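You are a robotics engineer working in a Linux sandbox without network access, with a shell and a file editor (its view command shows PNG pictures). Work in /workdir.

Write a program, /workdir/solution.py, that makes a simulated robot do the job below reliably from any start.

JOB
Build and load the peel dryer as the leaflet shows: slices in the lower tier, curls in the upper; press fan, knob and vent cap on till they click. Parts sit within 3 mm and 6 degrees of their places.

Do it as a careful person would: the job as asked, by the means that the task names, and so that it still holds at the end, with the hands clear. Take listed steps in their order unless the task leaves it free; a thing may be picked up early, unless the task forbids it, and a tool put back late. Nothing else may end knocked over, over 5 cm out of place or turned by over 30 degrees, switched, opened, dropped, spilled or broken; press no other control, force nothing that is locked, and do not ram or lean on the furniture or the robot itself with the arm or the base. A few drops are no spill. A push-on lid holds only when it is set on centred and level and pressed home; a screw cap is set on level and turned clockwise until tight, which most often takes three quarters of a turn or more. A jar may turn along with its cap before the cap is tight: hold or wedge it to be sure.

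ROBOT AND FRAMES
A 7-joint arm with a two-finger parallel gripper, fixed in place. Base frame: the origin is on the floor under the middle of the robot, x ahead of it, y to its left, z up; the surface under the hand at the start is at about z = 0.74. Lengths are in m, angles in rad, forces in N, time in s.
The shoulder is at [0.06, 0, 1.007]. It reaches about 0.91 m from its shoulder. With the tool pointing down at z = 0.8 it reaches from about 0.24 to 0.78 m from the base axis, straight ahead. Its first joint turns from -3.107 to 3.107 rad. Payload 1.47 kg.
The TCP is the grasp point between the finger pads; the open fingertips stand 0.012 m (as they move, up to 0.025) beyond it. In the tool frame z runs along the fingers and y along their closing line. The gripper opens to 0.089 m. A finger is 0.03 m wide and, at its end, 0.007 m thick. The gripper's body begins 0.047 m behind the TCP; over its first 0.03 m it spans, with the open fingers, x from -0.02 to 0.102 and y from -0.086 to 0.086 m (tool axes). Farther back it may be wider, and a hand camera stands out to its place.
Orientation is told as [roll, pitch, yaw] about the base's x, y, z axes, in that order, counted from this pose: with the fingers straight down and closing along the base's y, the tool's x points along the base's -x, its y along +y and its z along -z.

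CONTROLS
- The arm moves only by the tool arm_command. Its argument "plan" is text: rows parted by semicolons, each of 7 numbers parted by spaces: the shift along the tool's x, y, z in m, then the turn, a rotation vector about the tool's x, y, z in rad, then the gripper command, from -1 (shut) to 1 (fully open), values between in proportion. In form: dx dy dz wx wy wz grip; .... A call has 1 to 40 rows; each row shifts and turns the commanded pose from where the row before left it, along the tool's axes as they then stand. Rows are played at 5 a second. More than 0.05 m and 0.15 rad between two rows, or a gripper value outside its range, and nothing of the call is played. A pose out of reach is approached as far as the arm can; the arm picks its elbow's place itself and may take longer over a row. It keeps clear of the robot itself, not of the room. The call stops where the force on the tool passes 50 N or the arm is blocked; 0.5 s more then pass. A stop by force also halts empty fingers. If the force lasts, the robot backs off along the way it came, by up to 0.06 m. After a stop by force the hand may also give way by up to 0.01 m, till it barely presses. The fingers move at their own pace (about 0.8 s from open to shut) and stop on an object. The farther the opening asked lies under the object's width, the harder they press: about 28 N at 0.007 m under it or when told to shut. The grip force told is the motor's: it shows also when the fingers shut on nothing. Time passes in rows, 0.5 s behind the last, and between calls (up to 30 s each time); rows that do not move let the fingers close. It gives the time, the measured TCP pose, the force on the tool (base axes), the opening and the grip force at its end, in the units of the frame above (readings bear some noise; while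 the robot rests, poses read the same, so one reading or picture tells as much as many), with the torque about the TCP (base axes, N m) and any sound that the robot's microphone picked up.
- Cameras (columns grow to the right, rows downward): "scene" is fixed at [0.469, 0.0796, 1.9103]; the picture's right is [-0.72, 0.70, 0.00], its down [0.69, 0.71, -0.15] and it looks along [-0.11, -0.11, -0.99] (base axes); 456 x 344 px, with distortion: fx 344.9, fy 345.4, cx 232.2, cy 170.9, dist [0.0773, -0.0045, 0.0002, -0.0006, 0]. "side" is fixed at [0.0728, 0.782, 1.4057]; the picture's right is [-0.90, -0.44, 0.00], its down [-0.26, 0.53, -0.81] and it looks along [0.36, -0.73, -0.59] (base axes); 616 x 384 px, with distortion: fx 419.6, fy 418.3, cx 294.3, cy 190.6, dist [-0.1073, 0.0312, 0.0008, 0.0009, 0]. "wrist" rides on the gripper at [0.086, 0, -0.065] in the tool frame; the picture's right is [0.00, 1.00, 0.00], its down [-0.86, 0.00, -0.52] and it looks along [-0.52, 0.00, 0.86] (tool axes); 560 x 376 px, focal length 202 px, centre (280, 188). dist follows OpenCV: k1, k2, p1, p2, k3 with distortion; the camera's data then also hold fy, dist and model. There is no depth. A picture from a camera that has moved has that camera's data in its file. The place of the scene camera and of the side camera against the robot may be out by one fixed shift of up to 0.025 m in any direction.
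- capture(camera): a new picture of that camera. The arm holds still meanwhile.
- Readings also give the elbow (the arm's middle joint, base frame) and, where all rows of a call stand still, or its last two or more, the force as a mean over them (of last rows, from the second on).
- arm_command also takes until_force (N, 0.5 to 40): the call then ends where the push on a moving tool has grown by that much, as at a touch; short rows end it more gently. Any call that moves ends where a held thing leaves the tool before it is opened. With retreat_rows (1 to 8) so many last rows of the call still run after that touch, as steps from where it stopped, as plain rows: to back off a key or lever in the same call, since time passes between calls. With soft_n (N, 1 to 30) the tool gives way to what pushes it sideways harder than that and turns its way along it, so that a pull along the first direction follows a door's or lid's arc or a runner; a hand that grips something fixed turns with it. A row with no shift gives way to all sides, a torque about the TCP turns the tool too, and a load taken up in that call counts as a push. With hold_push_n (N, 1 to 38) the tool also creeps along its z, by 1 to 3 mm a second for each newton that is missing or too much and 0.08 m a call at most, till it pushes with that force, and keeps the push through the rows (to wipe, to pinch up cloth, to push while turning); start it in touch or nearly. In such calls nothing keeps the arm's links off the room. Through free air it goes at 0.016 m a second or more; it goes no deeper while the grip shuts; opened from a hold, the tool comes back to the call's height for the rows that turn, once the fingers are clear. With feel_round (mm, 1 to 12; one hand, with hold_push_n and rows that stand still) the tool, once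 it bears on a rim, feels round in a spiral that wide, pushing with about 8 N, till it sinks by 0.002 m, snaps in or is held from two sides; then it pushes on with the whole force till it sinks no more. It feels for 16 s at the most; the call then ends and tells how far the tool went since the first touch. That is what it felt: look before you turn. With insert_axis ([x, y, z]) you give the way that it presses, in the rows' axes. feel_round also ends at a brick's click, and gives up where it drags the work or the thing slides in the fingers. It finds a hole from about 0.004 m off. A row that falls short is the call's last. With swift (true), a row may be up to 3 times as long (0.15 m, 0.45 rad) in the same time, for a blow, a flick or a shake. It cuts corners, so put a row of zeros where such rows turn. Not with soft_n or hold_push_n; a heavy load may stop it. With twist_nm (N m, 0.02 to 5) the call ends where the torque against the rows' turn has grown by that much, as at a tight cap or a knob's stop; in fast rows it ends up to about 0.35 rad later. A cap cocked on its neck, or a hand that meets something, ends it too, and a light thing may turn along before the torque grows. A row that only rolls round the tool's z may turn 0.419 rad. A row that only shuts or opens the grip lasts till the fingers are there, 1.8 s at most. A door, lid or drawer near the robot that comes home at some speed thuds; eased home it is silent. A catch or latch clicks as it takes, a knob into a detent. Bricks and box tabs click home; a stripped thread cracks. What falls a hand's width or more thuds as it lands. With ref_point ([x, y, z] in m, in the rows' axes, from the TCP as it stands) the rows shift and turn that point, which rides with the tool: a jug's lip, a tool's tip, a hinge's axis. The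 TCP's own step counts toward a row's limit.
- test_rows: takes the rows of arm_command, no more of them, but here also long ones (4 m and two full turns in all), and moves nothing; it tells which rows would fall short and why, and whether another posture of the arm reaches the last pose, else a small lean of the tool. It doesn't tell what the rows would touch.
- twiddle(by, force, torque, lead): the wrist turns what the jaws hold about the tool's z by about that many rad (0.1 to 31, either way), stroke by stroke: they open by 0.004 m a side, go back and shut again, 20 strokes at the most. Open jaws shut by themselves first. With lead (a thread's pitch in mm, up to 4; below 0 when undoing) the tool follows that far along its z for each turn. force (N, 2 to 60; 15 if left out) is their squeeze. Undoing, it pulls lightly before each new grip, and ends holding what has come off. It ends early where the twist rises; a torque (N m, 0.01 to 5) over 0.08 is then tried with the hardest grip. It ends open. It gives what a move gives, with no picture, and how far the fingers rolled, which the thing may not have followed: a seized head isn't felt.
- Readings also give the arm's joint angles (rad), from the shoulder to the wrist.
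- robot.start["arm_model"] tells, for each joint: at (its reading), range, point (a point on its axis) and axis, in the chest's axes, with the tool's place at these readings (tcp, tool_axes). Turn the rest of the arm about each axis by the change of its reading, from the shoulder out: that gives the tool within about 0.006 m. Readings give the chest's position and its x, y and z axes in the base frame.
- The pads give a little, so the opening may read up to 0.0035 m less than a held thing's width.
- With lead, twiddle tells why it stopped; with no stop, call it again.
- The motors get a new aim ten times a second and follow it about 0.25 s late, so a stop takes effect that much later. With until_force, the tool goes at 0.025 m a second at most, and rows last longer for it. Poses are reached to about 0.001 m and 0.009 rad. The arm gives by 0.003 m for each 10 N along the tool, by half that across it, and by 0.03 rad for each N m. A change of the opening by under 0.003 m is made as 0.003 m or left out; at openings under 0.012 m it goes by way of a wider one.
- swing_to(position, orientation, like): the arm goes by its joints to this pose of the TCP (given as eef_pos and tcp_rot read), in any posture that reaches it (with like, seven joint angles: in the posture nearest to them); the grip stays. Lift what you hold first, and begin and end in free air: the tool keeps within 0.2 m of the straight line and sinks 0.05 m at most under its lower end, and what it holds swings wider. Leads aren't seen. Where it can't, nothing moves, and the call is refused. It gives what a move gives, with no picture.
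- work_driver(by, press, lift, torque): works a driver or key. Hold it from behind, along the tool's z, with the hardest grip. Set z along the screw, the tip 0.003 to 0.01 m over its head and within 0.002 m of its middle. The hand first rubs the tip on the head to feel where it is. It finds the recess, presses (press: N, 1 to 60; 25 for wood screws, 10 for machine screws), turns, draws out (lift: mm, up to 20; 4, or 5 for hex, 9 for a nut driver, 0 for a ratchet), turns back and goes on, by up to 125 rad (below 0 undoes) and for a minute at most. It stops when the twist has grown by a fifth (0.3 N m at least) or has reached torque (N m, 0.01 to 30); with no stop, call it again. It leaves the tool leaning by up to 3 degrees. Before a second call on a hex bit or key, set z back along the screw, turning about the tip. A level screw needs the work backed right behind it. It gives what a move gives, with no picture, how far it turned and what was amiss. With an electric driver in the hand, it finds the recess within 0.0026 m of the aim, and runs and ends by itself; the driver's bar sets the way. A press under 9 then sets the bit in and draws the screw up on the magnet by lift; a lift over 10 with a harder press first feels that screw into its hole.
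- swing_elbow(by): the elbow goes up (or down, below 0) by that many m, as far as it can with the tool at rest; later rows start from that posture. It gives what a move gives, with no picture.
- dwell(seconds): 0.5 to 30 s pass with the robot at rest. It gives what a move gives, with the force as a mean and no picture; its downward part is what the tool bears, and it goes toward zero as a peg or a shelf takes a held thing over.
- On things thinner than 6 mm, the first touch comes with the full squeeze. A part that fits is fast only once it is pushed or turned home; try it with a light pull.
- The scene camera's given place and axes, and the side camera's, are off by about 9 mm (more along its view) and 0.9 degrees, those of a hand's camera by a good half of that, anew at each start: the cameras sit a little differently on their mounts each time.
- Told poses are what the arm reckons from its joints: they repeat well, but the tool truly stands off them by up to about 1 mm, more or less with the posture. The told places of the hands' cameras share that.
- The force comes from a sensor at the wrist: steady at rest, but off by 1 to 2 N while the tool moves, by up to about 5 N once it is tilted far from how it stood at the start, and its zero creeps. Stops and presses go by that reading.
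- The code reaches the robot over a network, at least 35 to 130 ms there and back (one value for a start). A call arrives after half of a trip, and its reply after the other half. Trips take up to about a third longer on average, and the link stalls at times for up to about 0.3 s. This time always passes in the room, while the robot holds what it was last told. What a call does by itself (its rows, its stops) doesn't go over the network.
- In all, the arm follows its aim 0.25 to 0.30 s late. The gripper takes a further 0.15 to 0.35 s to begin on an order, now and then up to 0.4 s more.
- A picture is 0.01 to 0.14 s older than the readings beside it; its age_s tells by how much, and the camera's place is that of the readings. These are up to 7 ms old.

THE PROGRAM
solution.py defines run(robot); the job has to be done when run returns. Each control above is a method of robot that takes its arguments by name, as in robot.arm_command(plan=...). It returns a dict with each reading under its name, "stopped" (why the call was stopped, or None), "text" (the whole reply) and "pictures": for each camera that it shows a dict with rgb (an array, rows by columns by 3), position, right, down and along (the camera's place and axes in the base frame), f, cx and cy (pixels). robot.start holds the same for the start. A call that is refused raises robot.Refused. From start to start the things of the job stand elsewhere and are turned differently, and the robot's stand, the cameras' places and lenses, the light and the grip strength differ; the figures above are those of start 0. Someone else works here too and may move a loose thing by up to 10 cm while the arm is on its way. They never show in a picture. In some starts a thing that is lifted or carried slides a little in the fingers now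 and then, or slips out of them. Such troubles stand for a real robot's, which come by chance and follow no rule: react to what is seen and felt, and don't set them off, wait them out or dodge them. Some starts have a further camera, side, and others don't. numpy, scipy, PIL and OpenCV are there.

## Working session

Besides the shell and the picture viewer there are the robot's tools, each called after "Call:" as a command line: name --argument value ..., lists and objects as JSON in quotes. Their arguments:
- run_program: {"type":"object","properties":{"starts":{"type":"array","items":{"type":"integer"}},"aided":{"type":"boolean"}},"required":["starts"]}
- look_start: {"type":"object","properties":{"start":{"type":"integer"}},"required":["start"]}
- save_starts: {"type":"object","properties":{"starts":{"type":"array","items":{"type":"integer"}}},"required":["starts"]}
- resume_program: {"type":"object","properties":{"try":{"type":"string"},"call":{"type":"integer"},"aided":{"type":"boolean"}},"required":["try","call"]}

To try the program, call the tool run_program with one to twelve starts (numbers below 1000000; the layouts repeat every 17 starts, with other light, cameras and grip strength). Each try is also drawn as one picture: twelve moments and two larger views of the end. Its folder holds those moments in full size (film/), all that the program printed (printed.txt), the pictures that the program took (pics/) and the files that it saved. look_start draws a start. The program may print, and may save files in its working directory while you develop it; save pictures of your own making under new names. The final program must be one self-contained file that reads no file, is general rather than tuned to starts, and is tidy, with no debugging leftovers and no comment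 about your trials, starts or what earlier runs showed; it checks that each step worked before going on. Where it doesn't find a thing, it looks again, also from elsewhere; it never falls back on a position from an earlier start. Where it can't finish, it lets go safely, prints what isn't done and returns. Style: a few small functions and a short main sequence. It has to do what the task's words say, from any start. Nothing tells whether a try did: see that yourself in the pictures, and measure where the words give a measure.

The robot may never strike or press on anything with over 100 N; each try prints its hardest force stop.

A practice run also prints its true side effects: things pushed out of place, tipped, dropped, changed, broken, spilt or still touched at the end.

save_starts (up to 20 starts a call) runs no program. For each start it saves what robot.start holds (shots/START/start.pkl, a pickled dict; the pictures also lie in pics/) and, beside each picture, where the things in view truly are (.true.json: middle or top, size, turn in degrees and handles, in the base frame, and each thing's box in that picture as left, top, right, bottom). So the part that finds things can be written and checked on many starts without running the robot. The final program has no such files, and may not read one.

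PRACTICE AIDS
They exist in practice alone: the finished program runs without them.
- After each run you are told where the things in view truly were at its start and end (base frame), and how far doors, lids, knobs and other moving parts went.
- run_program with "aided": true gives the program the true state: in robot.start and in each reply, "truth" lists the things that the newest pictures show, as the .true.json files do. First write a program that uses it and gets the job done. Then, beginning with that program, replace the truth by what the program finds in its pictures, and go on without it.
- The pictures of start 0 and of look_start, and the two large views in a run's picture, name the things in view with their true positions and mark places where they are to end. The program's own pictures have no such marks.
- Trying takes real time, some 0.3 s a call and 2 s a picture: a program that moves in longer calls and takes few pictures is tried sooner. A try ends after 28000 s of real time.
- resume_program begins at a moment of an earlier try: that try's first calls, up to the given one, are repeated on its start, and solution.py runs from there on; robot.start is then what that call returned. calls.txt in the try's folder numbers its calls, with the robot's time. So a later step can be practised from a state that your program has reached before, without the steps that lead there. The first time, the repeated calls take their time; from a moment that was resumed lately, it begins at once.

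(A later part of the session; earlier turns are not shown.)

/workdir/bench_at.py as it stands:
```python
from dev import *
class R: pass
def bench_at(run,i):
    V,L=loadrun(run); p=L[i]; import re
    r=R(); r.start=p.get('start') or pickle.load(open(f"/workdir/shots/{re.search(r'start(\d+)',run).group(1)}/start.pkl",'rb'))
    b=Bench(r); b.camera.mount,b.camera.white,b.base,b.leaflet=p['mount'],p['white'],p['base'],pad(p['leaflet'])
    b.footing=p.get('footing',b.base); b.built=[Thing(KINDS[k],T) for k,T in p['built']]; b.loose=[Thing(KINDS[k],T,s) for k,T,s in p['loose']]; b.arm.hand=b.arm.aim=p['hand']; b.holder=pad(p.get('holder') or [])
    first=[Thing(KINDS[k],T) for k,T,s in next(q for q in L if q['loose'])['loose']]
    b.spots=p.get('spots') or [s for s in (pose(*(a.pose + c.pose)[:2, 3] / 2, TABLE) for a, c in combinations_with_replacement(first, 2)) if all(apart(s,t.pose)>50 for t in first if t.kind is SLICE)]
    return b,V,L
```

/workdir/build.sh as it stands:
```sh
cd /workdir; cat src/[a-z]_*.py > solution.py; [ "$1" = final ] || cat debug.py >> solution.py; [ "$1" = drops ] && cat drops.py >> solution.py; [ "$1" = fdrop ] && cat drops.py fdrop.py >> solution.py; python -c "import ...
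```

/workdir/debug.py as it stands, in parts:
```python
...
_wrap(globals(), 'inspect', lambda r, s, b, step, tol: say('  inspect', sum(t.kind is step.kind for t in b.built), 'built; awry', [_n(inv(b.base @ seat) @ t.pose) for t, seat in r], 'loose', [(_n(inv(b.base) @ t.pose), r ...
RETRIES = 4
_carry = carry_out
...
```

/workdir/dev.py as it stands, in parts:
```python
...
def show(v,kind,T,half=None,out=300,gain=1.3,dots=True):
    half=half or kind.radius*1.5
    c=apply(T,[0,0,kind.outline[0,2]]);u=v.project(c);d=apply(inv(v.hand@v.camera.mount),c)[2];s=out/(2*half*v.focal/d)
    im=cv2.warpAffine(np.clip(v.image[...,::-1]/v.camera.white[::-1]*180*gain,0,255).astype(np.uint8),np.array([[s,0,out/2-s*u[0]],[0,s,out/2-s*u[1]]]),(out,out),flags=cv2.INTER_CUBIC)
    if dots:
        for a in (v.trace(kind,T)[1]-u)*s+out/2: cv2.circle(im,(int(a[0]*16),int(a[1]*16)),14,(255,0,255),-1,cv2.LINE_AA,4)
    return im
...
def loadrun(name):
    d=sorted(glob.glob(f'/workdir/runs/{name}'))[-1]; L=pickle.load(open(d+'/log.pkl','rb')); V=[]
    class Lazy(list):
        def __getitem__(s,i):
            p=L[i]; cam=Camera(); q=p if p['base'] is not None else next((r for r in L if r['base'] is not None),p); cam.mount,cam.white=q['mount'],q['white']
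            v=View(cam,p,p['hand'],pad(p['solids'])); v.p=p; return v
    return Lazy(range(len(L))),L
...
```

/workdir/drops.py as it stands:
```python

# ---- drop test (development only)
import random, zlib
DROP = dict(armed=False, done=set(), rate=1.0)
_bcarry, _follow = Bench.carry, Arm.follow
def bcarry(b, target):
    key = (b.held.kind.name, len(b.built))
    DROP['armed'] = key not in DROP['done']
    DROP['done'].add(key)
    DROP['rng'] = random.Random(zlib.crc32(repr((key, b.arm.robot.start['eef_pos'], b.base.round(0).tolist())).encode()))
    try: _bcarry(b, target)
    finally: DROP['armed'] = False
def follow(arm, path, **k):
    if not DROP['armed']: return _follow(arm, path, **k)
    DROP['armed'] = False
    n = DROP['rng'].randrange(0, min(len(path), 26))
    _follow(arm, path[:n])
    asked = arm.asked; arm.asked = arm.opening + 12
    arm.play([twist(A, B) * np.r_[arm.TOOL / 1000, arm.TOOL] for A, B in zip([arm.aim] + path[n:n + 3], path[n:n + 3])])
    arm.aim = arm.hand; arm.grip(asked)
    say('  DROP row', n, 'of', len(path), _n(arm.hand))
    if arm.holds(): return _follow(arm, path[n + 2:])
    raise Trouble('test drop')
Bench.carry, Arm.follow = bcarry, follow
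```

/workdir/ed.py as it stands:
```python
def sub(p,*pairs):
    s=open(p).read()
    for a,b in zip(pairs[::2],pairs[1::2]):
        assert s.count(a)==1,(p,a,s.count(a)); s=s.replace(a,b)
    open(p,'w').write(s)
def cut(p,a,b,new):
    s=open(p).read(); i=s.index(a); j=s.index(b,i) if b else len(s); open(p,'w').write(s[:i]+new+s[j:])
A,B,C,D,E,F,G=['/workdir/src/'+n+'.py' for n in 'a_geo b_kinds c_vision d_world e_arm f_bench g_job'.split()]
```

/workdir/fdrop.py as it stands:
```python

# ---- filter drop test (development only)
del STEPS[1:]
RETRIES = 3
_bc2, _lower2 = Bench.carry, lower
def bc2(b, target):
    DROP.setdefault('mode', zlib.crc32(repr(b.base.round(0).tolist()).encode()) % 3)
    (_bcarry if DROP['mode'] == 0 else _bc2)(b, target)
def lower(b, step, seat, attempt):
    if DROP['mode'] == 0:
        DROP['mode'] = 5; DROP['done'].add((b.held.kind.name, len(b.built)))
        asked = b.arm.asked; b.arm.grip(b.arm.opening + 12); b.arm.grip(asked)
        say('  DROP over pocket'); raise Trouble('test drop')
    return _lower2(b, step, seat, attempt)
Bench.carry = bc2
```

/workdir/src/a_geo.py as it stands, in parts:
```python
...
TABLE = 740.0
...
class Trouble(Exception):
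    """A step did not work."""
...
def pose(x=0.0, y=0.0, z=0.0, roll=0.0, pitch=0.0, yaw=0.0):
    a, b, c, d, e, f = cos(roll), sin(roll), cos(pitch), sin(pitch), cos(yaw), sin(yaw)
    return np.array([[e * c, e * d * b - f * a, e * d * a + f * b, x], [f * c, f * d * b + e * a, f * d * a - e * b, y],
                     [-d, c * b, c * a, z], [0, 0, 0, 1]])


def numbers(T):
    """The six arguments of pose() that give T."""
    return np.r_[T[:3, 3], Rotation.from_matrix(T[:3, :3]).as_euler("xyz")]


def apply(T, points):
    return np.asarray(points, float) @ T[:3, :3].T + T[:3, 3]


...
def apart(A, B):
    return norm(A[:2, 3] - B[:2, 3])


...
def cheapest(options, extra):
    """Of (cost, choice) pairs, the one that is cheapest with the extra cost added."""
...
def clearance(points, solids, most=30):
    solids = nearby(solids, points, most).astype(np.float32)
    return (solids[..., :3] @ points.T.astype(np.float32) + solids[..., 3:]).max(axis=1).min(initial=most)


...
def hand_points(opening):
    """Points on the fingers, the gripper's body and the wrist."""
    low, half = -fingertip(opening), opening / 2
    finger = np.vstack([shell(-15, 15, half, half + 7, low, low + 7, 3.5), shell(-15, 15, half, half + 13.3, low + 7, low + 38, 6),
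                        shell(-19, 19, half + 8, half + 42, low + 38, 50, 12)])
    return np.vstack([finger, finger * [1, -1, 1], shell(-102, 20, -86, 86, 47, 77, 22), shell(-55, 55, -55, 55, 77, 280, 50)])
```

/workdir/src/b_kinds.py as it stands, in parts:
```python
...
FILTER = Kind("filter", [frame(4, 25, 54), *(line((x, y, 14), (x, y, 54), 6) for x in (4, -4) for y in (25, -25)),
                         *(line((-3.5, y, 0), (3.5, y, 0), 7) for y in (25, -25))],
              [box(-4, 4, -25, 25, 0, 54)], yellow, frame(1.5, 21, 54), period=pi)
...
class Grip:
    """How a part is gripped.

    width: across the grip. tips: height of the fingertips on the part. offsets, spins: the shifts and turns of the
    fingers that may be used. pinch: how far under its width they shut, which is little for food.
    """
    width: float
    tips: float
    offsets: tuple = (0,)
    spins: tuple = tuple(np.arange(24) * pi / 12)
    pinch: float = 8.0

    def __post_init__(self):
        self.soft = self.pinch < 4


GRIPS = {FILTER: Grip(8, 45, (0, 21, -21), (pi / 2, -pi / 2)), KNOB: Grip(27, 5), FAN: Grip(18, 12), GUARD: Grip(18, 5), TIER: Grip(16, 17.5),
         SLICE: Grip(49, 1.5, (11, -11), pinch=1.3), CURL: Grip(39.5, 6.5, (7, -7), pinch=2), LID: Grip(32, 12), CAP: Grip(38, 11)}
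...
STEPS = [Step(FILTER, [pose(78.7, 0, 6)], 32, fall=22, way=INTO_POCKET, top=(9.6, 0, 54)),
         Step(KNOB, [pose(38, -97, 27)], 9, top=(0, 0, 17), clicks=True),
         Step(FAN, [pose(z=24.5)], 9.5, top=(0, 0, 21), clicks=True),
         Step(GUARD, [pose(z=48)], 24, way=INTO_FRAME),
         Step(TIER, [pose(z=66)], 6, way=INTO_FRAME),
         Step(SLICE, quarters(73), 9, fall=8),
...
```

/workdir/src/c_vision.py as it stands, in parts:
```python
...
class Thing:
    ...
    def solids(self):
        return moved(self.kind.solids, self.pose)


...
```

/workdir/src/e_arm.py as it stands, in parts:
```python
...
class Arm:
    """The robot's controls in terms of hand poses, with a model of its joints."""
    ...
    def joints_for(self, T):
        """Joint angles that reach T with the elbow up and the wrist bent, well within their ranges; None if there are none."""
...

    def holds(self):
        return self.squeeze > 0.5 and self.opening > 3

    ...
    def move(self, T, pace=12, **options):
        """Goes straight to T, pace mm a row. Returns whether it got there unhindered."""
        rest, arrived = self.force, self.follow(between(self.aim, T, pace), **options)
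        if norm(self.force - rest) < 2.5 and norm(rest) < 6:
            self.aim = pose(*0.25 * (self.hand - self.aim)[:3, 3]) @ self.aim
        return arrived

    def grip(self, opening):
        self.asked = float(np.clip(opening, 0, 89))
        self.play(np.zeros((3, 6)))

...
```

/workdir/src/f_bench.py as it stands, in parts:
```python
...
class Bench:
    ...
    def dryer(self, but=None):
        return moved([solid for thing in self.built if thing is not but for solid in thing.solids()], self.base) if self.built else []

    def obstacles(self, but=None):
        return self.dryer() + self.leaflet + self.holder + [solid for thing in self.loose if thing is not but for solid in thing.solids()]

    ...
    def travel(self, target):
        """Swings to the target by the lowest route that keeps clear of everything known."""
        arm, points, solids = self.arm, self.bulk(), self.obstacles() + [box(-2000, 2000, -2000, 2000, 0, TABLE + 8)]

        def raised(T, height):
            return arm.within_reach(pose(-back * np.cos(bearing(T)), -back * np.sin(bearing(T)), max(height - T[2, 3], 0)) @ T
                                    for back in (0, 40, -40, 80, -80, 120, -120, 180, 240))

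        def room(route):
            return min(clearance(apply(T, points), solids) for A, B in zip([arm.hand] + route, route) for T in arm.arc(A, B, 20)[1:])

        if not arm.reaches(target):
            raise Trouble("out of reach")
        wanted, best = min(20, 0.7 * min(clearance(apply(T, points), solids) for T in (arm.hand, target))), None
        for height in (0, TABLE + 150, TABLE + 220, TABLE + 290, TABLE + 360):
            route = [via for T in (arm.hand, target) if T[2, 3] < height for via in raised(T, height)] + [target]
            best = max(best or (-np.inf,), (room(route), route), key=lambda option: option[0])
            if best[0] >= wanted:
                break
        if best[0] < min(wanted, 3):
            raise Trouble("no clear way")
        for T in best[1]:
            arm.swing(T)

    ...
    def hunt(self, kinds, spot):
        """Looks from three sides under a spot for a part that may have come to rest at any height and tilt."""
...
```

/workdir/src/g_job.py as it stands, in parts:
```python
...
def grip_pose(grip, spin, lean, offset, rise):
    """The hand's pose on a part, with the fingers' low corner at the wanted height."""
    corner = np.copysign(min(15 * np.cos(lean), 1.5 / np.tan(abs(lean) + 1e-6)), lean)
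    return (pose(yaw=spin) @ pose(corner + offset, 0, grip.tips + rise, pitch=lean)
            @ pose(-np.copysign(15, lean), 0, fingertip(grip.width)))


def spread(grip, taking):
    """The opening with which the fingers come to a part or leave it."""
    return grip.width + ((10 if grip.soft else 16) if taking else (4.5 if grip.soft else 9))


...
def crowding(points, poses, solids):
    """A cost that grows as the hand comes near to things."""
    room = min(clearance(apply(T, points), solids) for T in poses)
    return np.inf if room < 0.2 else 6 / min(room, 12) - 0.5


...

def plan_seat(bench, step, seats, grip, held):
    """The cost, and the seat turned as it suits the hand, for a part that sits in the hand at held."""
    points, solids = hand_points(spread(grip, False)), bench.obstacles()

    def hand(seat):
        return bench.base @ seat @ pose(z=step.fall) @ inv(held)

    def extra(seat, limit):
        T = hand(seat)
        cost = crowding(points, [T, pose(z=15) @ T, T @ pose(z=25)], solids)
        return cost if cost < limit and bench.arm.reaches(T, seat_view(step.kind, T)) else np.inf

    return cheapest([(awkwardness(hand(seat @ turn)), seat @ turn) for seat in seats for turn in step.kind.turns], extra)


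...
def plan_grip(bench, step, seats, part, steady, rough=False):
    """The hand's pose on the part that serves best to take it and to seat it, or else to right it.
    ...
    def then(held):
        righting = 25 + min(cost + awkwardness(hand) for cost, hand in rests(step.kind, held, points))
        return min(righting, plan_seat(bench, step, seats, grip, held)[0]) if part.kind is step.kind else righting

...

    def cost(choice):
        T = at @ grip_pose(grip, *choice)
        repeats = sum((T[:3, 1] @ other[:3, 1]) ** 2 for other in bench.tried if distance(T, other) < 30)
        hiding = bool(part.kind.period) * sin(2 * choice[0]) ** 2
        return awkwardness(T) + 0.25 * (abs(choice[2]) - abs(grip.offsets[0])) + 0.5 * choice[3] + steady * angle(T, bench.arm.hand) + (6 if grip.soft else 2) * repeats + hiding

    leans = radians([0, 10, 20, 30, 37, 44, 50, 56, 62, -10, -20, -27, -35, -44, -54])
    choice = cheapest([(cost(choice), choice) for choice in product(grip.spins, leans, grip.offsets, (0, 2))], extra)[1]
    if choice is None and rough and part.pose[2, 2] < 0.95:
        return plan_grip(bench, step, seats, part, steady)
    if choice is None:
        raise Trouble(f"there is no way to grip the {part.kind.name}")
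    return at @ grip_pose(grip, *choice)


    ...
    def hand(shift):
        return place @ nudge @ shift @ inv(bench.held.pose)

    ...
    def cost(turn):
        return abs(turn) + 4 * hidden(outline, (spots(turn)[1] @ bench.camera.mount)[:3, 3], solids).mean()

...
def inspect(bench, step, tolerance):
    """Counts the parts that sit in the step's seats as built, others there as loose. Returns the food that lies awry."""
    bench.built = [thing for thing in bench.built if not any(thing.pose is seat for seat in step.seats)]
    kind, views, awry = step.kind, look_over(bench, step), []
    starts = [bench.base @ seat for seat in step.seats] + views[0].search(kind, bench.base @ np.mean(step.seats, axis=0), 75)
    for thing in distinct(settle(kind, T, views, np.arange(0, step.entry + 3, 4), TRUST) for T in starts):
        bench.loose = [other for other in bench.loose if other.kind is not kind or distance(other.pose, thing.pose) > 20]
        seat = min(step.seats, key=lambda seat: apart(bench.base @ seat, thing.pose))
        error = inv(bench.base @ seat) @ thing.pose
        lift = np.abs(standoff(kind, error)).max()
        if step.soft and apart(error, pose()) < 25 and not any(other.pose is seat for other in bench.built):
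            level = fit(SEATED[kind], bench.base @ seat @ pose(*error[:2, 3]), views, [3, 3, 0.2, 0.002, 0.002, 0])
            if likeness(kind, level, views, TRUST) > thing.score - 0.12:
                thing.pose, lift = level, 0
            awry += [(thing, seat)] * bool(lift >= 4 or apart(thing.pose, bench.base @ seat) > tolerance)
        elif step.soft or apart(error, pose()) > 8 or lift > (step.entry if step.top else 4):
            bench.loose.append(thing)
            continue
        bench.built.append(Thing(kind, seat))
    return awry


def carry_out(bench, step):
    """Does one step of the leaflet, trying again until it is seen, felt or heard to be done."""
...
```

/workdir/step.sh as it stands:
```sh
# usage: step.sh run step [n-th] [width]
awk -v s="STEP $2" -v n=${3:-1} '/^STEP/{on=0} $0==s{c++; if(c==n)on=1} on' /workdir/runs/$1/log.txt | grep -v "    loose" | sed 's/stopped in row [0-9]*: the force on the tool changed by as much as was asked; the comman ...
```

```bash
cd /workdir
for s in 131 133 135 136 137 138; do echo == $s; grep -E "DROP|hunt|inspect|lower|pressed" runs/035_start$s/log.txt | cut -c1-190; done; for s in 132 134; do echo == $s; sh step.sh 035_start$s filter 1 200 | grep -vE "move \(|pic |TOUCH"; done
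```

```text
== 131
  DROP row 11 of 29 [510.6, -322.1, 832.4, 0.3, 0.1, -179.9]
    hunt [510.6, -322.0, 770.9] [('filter', [520.8, -356.3, 747.2, 0.0, -0.0, -90.1], 0.81)] TRUE [([521.0, -356.0, 775.0], 0)]
  inspect 0 built; awry [] loose [] true []
    lower 0 False [1.6, -0.1, 31.9, 0.1, -0.3, 0.2]
    lower 1 True [0.1, 0.6, 21.5, 0.1, -0.1, 0.1]
  pressed True  max 38.5
== 133
  DROP row 21 of 32 [503.7, 377.4, 835.0, 0.2, 9.8, -137.9]
    hunt [502.0, 375.9, 770.9] [('filter', [538.8, 377.1, 747.5, 0.0, 0.0, -47.1], 0.71)] TRUE [([539.0, 377.0, 775.0], 0)]
  inspect 0 built; awry [] loose [] true []
    lower 0 True [0.1, -0.3, 23.1, -0.2, -0.1, -0.1]
  pressed True  max 15.1
== 135
  DROP row 10 of 32 [569.4, -336.1, 853.5, 0.1, 0.2, 178.0]
    hunt [569.7, -336.2, 791.2] [('filter', [572.6, -350.6, 747.1, 0.0, -0.0, -91.6], 0.73)] TRUE [([573.0, -350.0, 775.0], 0)]
  inspect 0 built; awry [] loose [] true []
    lower 0 True [0.5, 0.1, 22.6, 0.1, 0.2, 0.3]
  pressed True  max 37.4
== 136
  DROP row 9 of 31 [553.8, -281.5, 832.4, 0.0, 0.1, -179.6]
    hunt [553.6, -281.5, 770.9] [('filter', [560.7, -303.0, 747.6, 0.0, -0.0, -90.0], 0.81)] TRUE [([561.0, -303.0, 775.0], 0)]
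  inspect 0 built; awry [] loose [] true []
    lower 0 True [-0.2, -0.2, 23.0, -0.2, 0.3, 0.1]
  pressed True  max 11.7
== 137
  DROP row 7 of 32 [677.0, 212.1, 842.9, -0.1, -0.1, -135.2]
    hunt [677.1, 212.3, 780.8] [('filter', [686.8, 202.7, 748.5, 0.0, -0.0, -45.0], 0.76)] TRUE [([686.0, 202.0, 775.0], 0)]
  inspect 0 built; awry [] loose [] true []
    lower 0 True [0.8, -0.1, 24.6, 0.2, -0.1, -0.1]
  pressed True  max 34.9
== 138
  DROP over pocket
    hunt [550.2, -65.9, 802.2] [('filter', [549.8, -65.1, 772.8, 0.0, -0.0, -92.8], 0.78)] TRUE [([551.0, -65.0, 800.0], 0)]
  inspect 1 built; awry [] loose [] true [[-6.4, -0.8, 26.6]]
  pressed True  max 13.0
== 132
STEP filter
  take call 30
    grip plan [-0.0,1.5,75.4,0.0,20.0,-90.0] part [812.3,132.7,748.6,-0.0,0.0,-45.5] cpu 0.3
      grip 24 -> 24.1 0.1
    grip plan [-0.0,1.5,75.4,0.0,20.0,-90.0] part [812.3,132.7,748.6,-0.0,0.0,-45.5] cpu 0.2
    grip plan [0.0,1.5,75.4,0.0,20.0,-90.0] part [812.4,132.2,747.5,0.0,0.0,-45.3] cpu 0.1
      grip 0.0 -> 8.1 28.1
  seat_part call 41
      grip 0.0 -> 0.0 22.0
  DROP row 0 of 29 [804.6,166.7,852.8,0.1,20.1,-135.5]
   !! seat_part test drop
  recover call 43
  let_go call 43
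      grip 17 -> 16.6 0.0
    hunt [803.8,165.6,786.3] [('fallen filter',[858.6,89.4,743.6,-0.6,8.6,-42.3],0.85)] TRUE [([859.0,89.0,748.0],99)]
    track base [0.1,-0.2,-0.1,0.0,-0.0,0.1] 0.82
  inspect 0 built; awry [] loose [] true []
  take call 61
    grip plan [-9.5,-0.2,29.5,-1.0,52.6,179.3] part [858.6,89.4,743.6,-0.6,8.6,-42.3] cpu 0.6
      grip 66 -> 66.2 0.2
    grip plan [-9.5,-0.2,29.5,-1.0,52.6,179.3] part [858.6,89.4,743.6,-0.6,8.6,-42.3] cpu 0.6
    grip plan [-8.9,0.0,28.0,0.0,50.0,180.0] part [858.2,89.9,744.4,0.5,10.5,-41.5] cpu 0.5
      grip 42.0 -> 50.0 27.2
  seat_part call 72
   !! seat_part the filter has to be set down and gripped anew
  recover call 72
    rest [687.3,125.2,792.9,0.4,64.9,-89.6] part tilt 75
   !! travel no clear way
  let_go call 76
      grip 59 -> 58.8 0.2
    hunt [687.1,116.6,762.7] [('fallen filter',[686.8,143.6,747.2,-0.0,0.0,89.6],0.92)] TRUE [([687.0,144.0,752.0],90)]
    track base [0.1,-0.1,0.2,-0.0,0.0,-0.1] 0.83
  inspect 0 built; awry [] loose [] true []
  take call 96
    grip plan [-0.2,-0.0,29.0,-0.0,-27.0,-180.0] part [686.8,143.6,747.2,-0.0,0.0,89.6] cpu 1.0
      grip 66 -> 65.9 0.0
    grip plan [2.8,-0.0,29.1,-0.0,-35.0,-180.0] part [686.8,143.6,747.2,-0.0,0.0,89.6] cpu 1.0
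    grip plan [2.8,0.0,29.1,0.0,-35.0,180.0] part [686.6,143.2,747.9,-0.0,-0.0,89.6] cpu 0.9
      grip 42.0 -> 50.0 27.4
  seat_part call 107
   !! seat_part the filter has to be set down and gripped anew
  recover call 107
    rest [654.4,90.5,790.5,-0.1,55.0,-150.1] part tilt 0
   !! travel no clear way
  let_go call 111
      grip 59 -> 58.8 0.0
   !! travel no clear way
   !! travel no clear way
   !! travel no clear way
    hunt [676.2,103.7,758.2] [] TRUE [([687.0,144.0,752.0],90)]
   !! travel no clear way
   !! travel no clear way
   !! travel no clear way
   !! travel no clear way
   !! travel no clear way
   !! travel no clear way
   !! travel no clear way
   !! travel no clear way
   !! travel no clear way
   !! travel no clear way
   !! travel no clear way
   !! travel no clear way
   !! travel no clear way
   !! travel no clear way
   !! inspect the dryer cannot be looked over
   !! carry_out the dryer cannot be looked over
END filter 254.7; fan 173.2; guard 233.1; tier 386.3 200.3; slice 180.3/477.7 243.8/558.1 314.9/637.7 389.0/717.5; curl 302.2/453.9@20 176.5/338.0 229.7/399.1 397.4/576.1; lid 420.8; cap 296.6
== 134
STEP filter
  take call 30
    grip plan [-0.0,2.0,74.0,0.0,10.0,-90.0] part [560.4,-491.8,747.5,0.0,0.0,-91.0] cpu 0.3
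      grip 24 -> 24.1 0.0
    grip plan [-0.0,2.0,74.0,0.0,10.0,-90.0] part [560.4,-491.8,747.5,0.0,0.0,-91.0] cpu 0.1
    grip plan [0.0,0.0,71.8,0.0,0.0,-90.0] part [559.6,-492.1,746.0,0.0,0.0,-91.1] cpu 0.1
      grip 0.0 -> 7.9 27.8
  seat_part call 41
      drift [0.4,-0.4,0.3] [-0.13,0.0,0.14,0.0,-0.02,0.0,0.02]
    held [0.0,0.0,-0.0] [0.0,0.0,0.0] 1.0 open 7.9 28.2 true [-0.7,-0.2,2.3]
    track base [0.1,-0.3,-0.4,-0.1,0.0,-0.0] 0.82
    held [0.0,0.0,-0.0] [0.0,0.0,0.0] 1.0 open 7.9 27.6 true [-0.4,-0.4,2.3]
    track base [-0.0,-0.0,0.0,0.0,0.0,-0.1] 0.87
      grip 19.9 -> 20.2 0.1
      grip 0.0 -> 0.0 22.8
  DROP over pocket
   !! seat_part test drop
  recover call 50
  let_go call 50
      grip 17 -> 16.9 0.1
    hunt [535.7,-162.3,801.8] [('filter',[536.0,-158.0,774.7,-0.0,-0.0,-91.1],0.7)] TRUE [([536.0,-159.0,803.0],4)]
    track base [0.0,0.1,0.1,0.0,-0.0,0.2] 0.82
  inspect 0 built; awry [] loose [([76.7,2.4,41.2,-0.0,-0.0,-2.8],0.52)] true []
  take call 68
    grip plan [0.0,0.0,71.8,-0.0,-0.0,-90.0] part [538.2,-160.1,780.9,0.0,-0.0,-93.7] cpu 0.1
      grip 24 -> 24.1 0.0
    grip plan [-0.0,-0.0,69.8,0.0,0.0,-90.0] part [537.1,-159.4,780.8,-0.0,0.0,-94.6] cpu 0.4
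    grip plan [0.0,21.0,71.8,0.0,0.0,-90.0] part [537.0,-159.2,779.7,0.0,-0.0,-94.8] cpu 0.3
      grip 0.0 -> 8.3 28.5
  seat_part call 79
      drift [0.6,-0.7,-0.4] [-0.01,-0.0,0.02,0.0,-0.0,0.0,0.0]
    held [0.0,0.0,0.0] [0.0,0.0,0.0] 1.0 open 7.9 27.7 true [1.3,1.4,-4.1]
    track base [0.2,-0.2,-0.0,-0.0,0.0,-0.2] 0.85
    held [0.0,0.0,0.0] [0.0,0.0,0.0] 1.0 open 7.9 27.5 true [1.7,0.7,-3.5]
    track base [-0.1,-0.1,-0.2,-0.0,0.0,-0.0] 0.89
    lower 0 False [1.9,0.8,32.3,-0.4,-0.6,-0.0]
      drift [0.6,-0.0,0.3] [-0.0,-0.0,0.0,0.0,-0.0,-0.0,-0.0]
    held [0.0,0.0,0.0] [0.0,0.0,0.0] 1.0 open 7.9 29.1 true [2.6,-1.2,-0.1]
    track base [0.2,-0.1,0.1,0.0,-0.0,0.0] 0.85
    held [0.0,0.0,0.0] [0.0,0.0,0.0] 1.0 open 7.9 27.8 true [3.5,-1.3,-0.1]
    track base [-0.1,0.0,-0.2,-0.0,0.0,0.0] 0.88
    lower 1 True [0.1,5.1,25.9,0.4,0.1,0.3]
  let_go call 113
      grip 17 -> 17.3 0.0
  press_home call 116
      grip 0 -> 0.0 22.6
      grip 60 -> 60.1 0.1
  pressed False  max 38.7
    track base [-0.2,0.3,0.2,0.1,-0.0,-0.1] 0.86
  inspect 1 built; awry [] loose [] true [[-2.9,-0.1,16.0]]
  press_home call 145
      grip 0 -> 0.0 18.2
      grip 60 -> 59.8 0.2
  pressed False  max 37.9
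    track base [0.2,-0.1,-0.0,-0.0,-0.0,0.0] 0.86
  inspect 1 built; awry [] loose [([79.3,24.6,26.1,-0.0,0.0,-1.7],0.48)] true [[-3.7,-0.4,15.9]]
  press_home call 173
   !! press_home the fingers cannot reach the part in the dryer
   !! press_home the fingers cannot reach the part in the dryer
  recover call 173
  let_go call 173
      grip 63.8 -> 63.7 0.1
    track base [-0.1,-0.1,-0.1,-0.0,0.0,-0.0] 0.86
  inspect 1 built; awry [] loose [([79.4,24.7,26.2,-0.0,0.0,-1.7],0.48)] true [[-3.9,-0.3,15.9]]
   !! carry_out the filter could not be fitted
END filter 16.0@48; fan 169.1; guard 275.6; tier 449.1 206.8; slice 203.5/551.6 262.2/631.6 330.0/711.6 402.7/791.6; curl 323.3/470.2@27 206.3/379.9 389.7/554.3 259.6/379.7; lid 402.4; cap 386.4
```

```bash
cd /workdir && grep -A12 "take call 68" runs/035_start134/log.txt | cut -c1-260; cat > x.py <<'E'
from bench_at import *
V,L=loadrun('035_start132'); b,V,L=bench_at('035_start132',len(L)-1)
b.loose=[t for t in b.loose if 'filter' not in t.kind.name]
H=pose(654.4,90.5,790.5,*radians([-0.1,55,-150.1]))
for name,T in (('rest',H),('after',pose(z=40)@pose(z=-15)@H@pose(z=25))):
    P=apply(T,hand_points(58.8))
    print(name,[(t.kind.name,round(float(clearance(P,t.solids())),1)) for t in b.loose if clearance(P,t.solids())<30],clearance(P,b.leaflet),clearance(P,b.dryer()),P[:,2].min(), b.arm.joints_for(T))
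E
python x.py; grep -B3 -A8 "rest \[654" runs/035_start132/log.txt | cut -c1-200; tail -12 runs/035_start132/calls.txt
```

```text
  take call 68
    grip plan [0.0, 0.0, 71.8, -0.0, -0.0, -90.0] part [538.2, -160.1, 780.9, 0.0, -0.0, -93.7] cpu 0.1
    pic 19 call 71 t 166.1 [488.1, -156.4, 1002.4, 0.1, -0.1, 176.3]
    loose [('slice', 357, -403, 756, 0, 0.87), ('slice', 358, -324, 755, 0, 0.86), ('slice', 356, -483, 756, 0, 0.85), ('slice', 360, -244, 754, 0, 0.84), ('fan', 567, -249, 748, 0, 0.84), ('tier', 543, 115, 747, 0, 0.84), ('guard', 344, 108, 748, 0, 0.79), ('
      grip 24 -> 24.1 0.0
    grip plan [-0.0, -0.0, 69.8, 0.0, 0.0, -90.0] part [537.1, -159.4, 780.8, -0.0, 0.0, -94.6] cpu 0.4
    pic 20 call 75 t 172.3 [537.3, -159.2, 895.4, 0.1, 0.1, 175.6]
    grip plan [0.0, 21.0, 71.8, 0.0, 0.0, -90.0] part [537.0, -159.2, 779.7, 0.0, -0.0, -94.8] cpu 0.3
      move (2.5,) {'until_force': 5} True left [0.0, -0.0, -0.3] F [-0.4, 0.0, -0.1]
      grip 0.0 -> 8.3 28.5
  seat_part call 79
      drift [0.6, -0.7, -0.4] [-0.01, -0.0, 0.02, 0.0, -0.0, 0.0, 0.0]
    pic 21 call 83 t 185.1 [526.3, -161.8, 900.0, 0.1, 0.0, 179.8]
rest [('slice', 26.1), ('slice', 21.3), ('slice', 21.1), ('curl', 23.5)] 30.0 30.0 766.0871398137475 [ 0.09033797  0.5128513   0.          2.07083467  2.33029103  0.49462823 -2.65259348]
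after [] 30.0 30.0 805.4265288823575 [ 0.0799887   0.37103981  0.          2.16465498  2.24517684  0.46734578 -2.56635513]
  seat_part call 107
   !! seat_part the filter has to be set down and gripped anew
  recover call 107
    rest [654.4, 90.5, 790.5, -0.1, 55.0, -150.1] part tilt 0
   !! travel no clear way
      heard None stopped stopped in row 26: the force on the tool changed by as much as was asked; the commanded pose now lies on the row's line, as far along as the tool got [0.7, -0.5, 1.1] [-0.06, 
      move (0.6,) {'until_force': 2.5} False left [0.5, -0.4, -11.2] F [0.7, -0.5, 1.1]
  let_go call 111
      grip 59 -> 58.8 0.0
   !! travel no clear way
   !! travel no clear way
   !! travel no clear way
104 228.1 s swing_to
105 231.8 s arm_command
106 234.1 s arm_command
107 235.3 s arm_command
108 244.4 s arm_command
109 253.1 s arm_command
110 255.5 s arm_command
111 261.4 s arm_command
112 263.0 s arm_command
113 264.6 s arm_command
114 266.0 s arm_command
115 268.1 s capture
```

View /workdir/runs/035_start132/film.png

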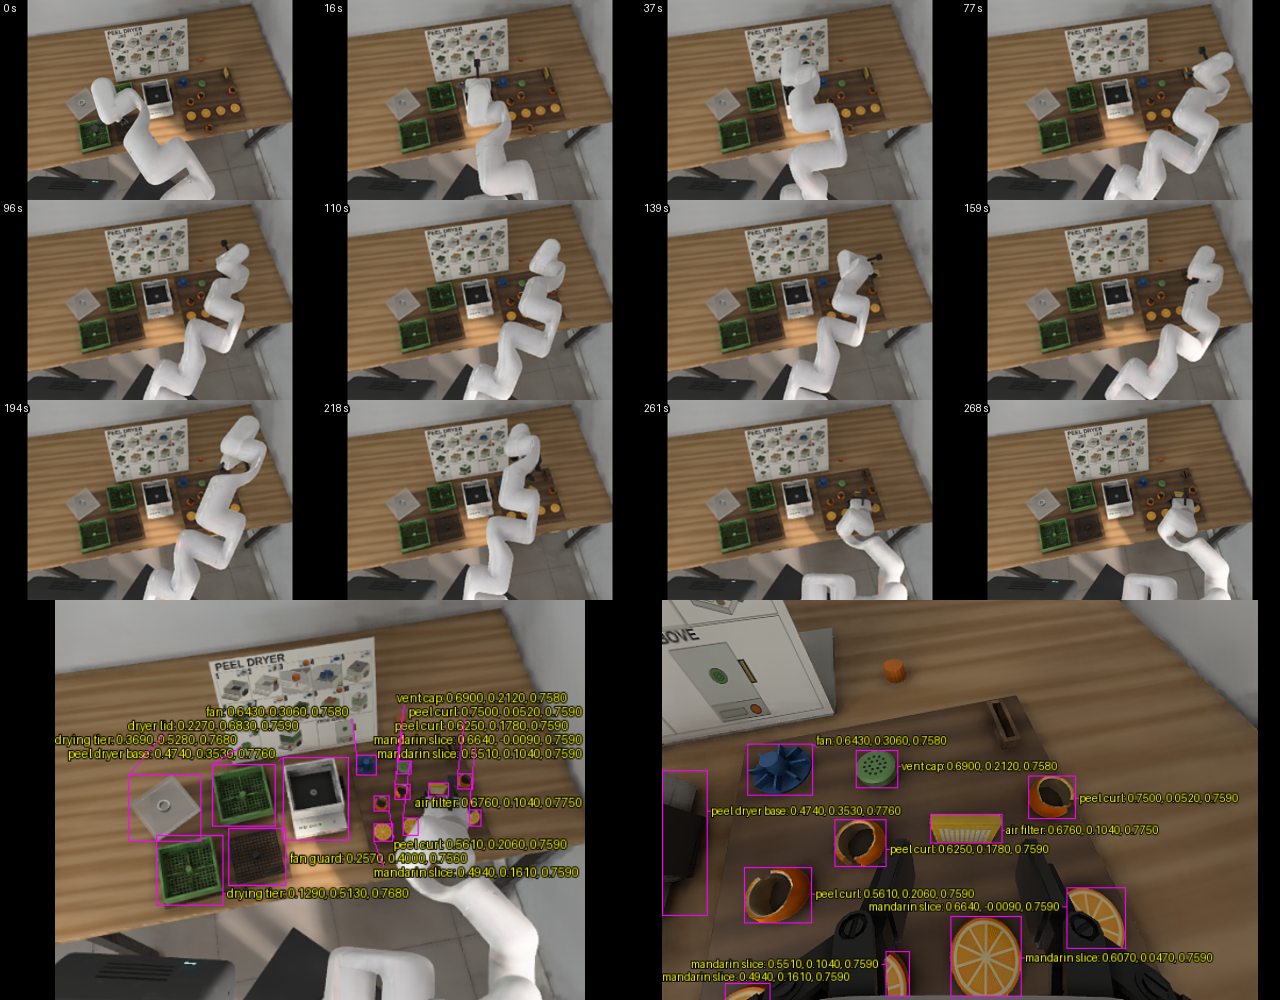

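```bash
cd /workdir && python - <<'E'
from ed import *
sub(E,'''    def holds(self):''','''    def strayed(self):
        """Whether the arm has worked itself into a posture far from the one that joints_for() gives."""
        usual = self.joints_for(self.hand)
        return usual is None or np.abs(usual - self.joints).max() > 1

    def holds(self):''')
sub(F,'''            raise Trouble("out of reach")
''','''            raise Trouble("out of reach")
        if arm.strayed() and not self.held:
            arm.move(pose(z=max(TABLE + 330 - arm.hand[2, 3], 0)) @ arm.aim)
''')
E
cat > x.py <<'E'
def main(b):
    b.arm.aim=b.arm.hand; b.held=None; b.footing=b.base
    b.loose=[t for t in b.loose if 'filter' not in t.kind.name]
    print(b.arm.joints, b.arm.joints_for(b.arm.hand), b.arm.last.get('elbow'))
    b.hunt(STEPS[0].forms, pose(676.2,103.7,758.2))
    print(b.arm.joints, b.arm.joints_for(b.arm.hand))
    carry_out(b, STEPS[0])
E
python resume.py 035_start132 25 x.py
```

```text
resume 035_start132 call 103
```

Call:
resume_program --try "035_start132" --call 114 --aided true

```text
start 132: the program ran to its end; ended at 422 s after 78 calls; force stops 0; side effects: none; picture: runs/036_start132/film.png
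truly, at the start (base frame, m): peel dryer base middle [0.474, 0.353, 0.776], turned -45.0 degrees; air filter middle [0.812, 0.132, 0.775], turned -45.0 degrees; fan guard middle [0.257, 0.4, 0.756], turned -41.0 degrees; drying tier middle [0.129, 0.513, 0.768], turned -41.0 degrees; mandarin slice middle [0.494, 0.161, 0.759], turned -45.0 degrees; mandarin slice middle [0.551, 0.104, 0.759], turned -45.0 degrees; mandarin slice middle [0.607, 0.047, 0.759], turned -45.0 degrees; mandarin slice middle [0.664, -0.009, 0.759], turned -45.0 degrees; drying tier middle [0.369, 0.528, 0.768], turned -41.0 degrees; peel curl middle [0.561, 0.206, 0.759], turned -117.0 degrees; peel curl middle [0.625, 0.178, 0.759], turned 25.0 degrees; peel curl middle [0.491, 0.047, 0.756], turned -103.0 degrees; peel curl middle [0.75, 0.052, 0.759], turned 76.0 degrees; dryer lid middle [0.227, 0.683, 0.759], turned 74.0 degrees; fan middle [0.643, 0.306, 0.758], turned -45.0 degrees; vent cap middle [0.69, 0.212, 0.758], turned 14.0 degrees
truly, at the end (base frame, m): peel dryer base middle [0.474, 0.353, 0.776], turned -45.0 degrees; air filter middle [0.54, 0.321, 0.773], turned 135.0 degrees; fan guard middle [0.257, 0.4, 0.756], turned -41.0 degrees; drying tier middle [0.129, 0.513, 0.768], turned -41.0 degrees; mandarin slice middle [0.494, 0.161, 0.759], turned -45.0 degrees; mandarin slice middle [0.551, 0.104, 0.759], turned -45.0 degrees; mandarin slice middle [0.607, 0.047, 0.759], turned -45.0 degrees; mandarin slice middle [0.664, -0.009, 0.759], turned -45.0 degrees; drying tier middle [0.369, 0.528, 0.768], turned -41.0 degrees; peel curl middle [0.561, 0.206, 0.759], turned -117.0 degrees; peel curl middle [0.625, 0.178, 0.759], turned 25.0 degrees; peel curl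 middle [0.491, 0.047, 0.756], turned -103.0 degrees; peel curl middle [0.75, 0.052, 0.759], turned 76.0 degrees; dryer lid middle [0.227, 0.683, 0.759], turned 74.0 degrees; fan middle [0.643, 0.306, 0.758], turned -45.0 degrees; vent cap middle [0.69, 0.212, 0.758], turned 14.0 degrees
[-1.089  1.312  1.45   2.288  0.789 -0.674 -1.957] [ 0.08172809  0.36284926  0.          2.16931562  2.23622394  0.46624705 -2.55825983] [0.238, -0.2281, 1.0761]
[ 0.14   0.595  0.038  1.443 -0.026  1.103 -2.08 ] [ 0.16793904  0.59488689  0.          1.44419774 -0.00202173  1.10160646 -2.09284411]
```

```bash
cd /workdir
cat > x.py <<'E'
from bench_at import *
b,V,L=bench_at('035_start134',20)
print([(t.kind.name,(numbers(inv(b.base)@t.pose)*[1,1,1,57,57,57]).round(1).tolist(),round(t.score,2)) for t in b.loose if apart(t.pose,b.base)<130])
part=[t for t in b.loose if t.kind is FILTER][0]; part.pose=pose(537.0, -159.2, 779.7, yaw=radians(-94.8))
b.tried=L[20]['tried']; st=STEPS[0]
print(numbers(inv(part.pose)@plan_grip(b,st,st.seats,part,3)), [numbers(T) for T in b.tried])
for off in (0,21):
  for rise in (0,2):
    T=part.pose@grip_pose(GRIPS[FILTER],-pi/2,0,off,rise); way=[T, T @ pose(z=20), T @ pose(z=45), pose(z=50) @ T, pose(z=90) @ T]
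    print(off,rise,crowding(hand_points(24),way,np.array(b.obstacles(but=part))),plan_seat(b,st,st.seats,GRIPS[FILTER],inv(grip_pose(GRIPS[FILTER],-pi/2,0,off,rise)))[0])
ims=[show(V[i],FILTER,T,55,400) for i,T in ((17,part.pose),(18,part.pose),(19,part.pose),(20,part.pose))]
cv2.imwrite('o.png',np.hstack(ims))
E
python x.py
```

```text
[('filter', [75.9, 1.2, 41.0, -0.0, -0.0, -3.6], 0.5)]
[ 0.         21.         71.77225575  0.          0.         -1.57079633] [array([ 559.59970495, -492.1475411 ,  817.82089266,   -0.00005602,    0.00006166,    3.12250159])]
0 0 0.0 13.471656694239234
0 2 0.0 13.481318487230736
21 0 0.0 inf
21 2 0.0 inf
```

View /workdir/o.png

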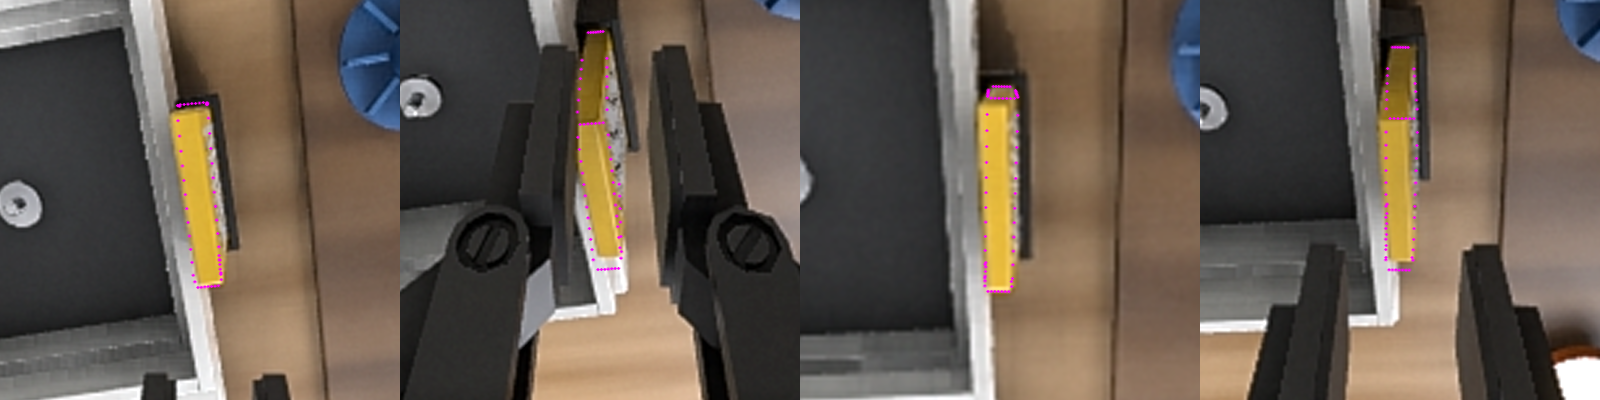

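```bash
cd /workdir && grep -c "pressed False" runs/029_*/log.txt runs/03[01]_*/log.txt | grep -v ":0"; echo; grep -c "lower . False" runs/03[01]_*/log.txt | grep -v ":0"; python - <<'E'
from ed import *
sub(B,'FILTER: Grip(8, 45, (0, 21, -21), (pi / 2, -pi / 2))','FILTER: Grip(8, 45, spins=(pi / 2, -pi / 2), corners=(21, -21))',
'''    fingers that may be used. pinch: how far under its width they shut, which is little for food.
''','''    fingers that may be used. corners: further shifts for a part that is steeply tilted.
    pinch: how far under its width the fingers shut, which is little for food.
''',
'''    pinch: float = 8.0
''','''    corners: tuple = ()
    pinch: float = 8.0
''')
sub(G,'''0.25 * (abs(choice[2]) - abs(grip.offsets[0])) + ''','',
'''    choice = cheapest([(cost(choice), choice) for choice in product(grip.spins, leans, grip.offsets, (0, 2))], extra)[1]''',
'''    offsets = grip.offsets + grip.corners if at[2, 2] < 0.95 else grip.offsets
    choice = cheapest([(cost(choice), choice) for choice in product(grip.spins, leans, offsets, (0, 2))], extra)[1]''',
'def plan_seat(bench, step, seats, grip, held):','def plan_seat(bench, step, seats, grip, held, but=None):',
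'points, solids = hand_points(spread(grip, False)), bench.obstacles()','points, solids = hand_points(spread(grip, False)), bench.obstacles(but)',
'plan_seat(bench, step, seats, grip, held)[0]','plan_seat(bench, step, seats, grip, held, part)[0]',
'for T in starts):\n        bench.loose = [other','for T in starts)[:kind.count]:\n        bench.loose = [other')
E
sed -i 's/^RETRIES = 4/RETRIES = 6/' debug.py; sh build.sh
```

```text
runs/030_start115/log.txt:3

runs/030_start112/log.txt:1
runs/030_start113/log.txt:1
runs/030_start115/log.txt:1
runs/031_start123/log.txt:2
```

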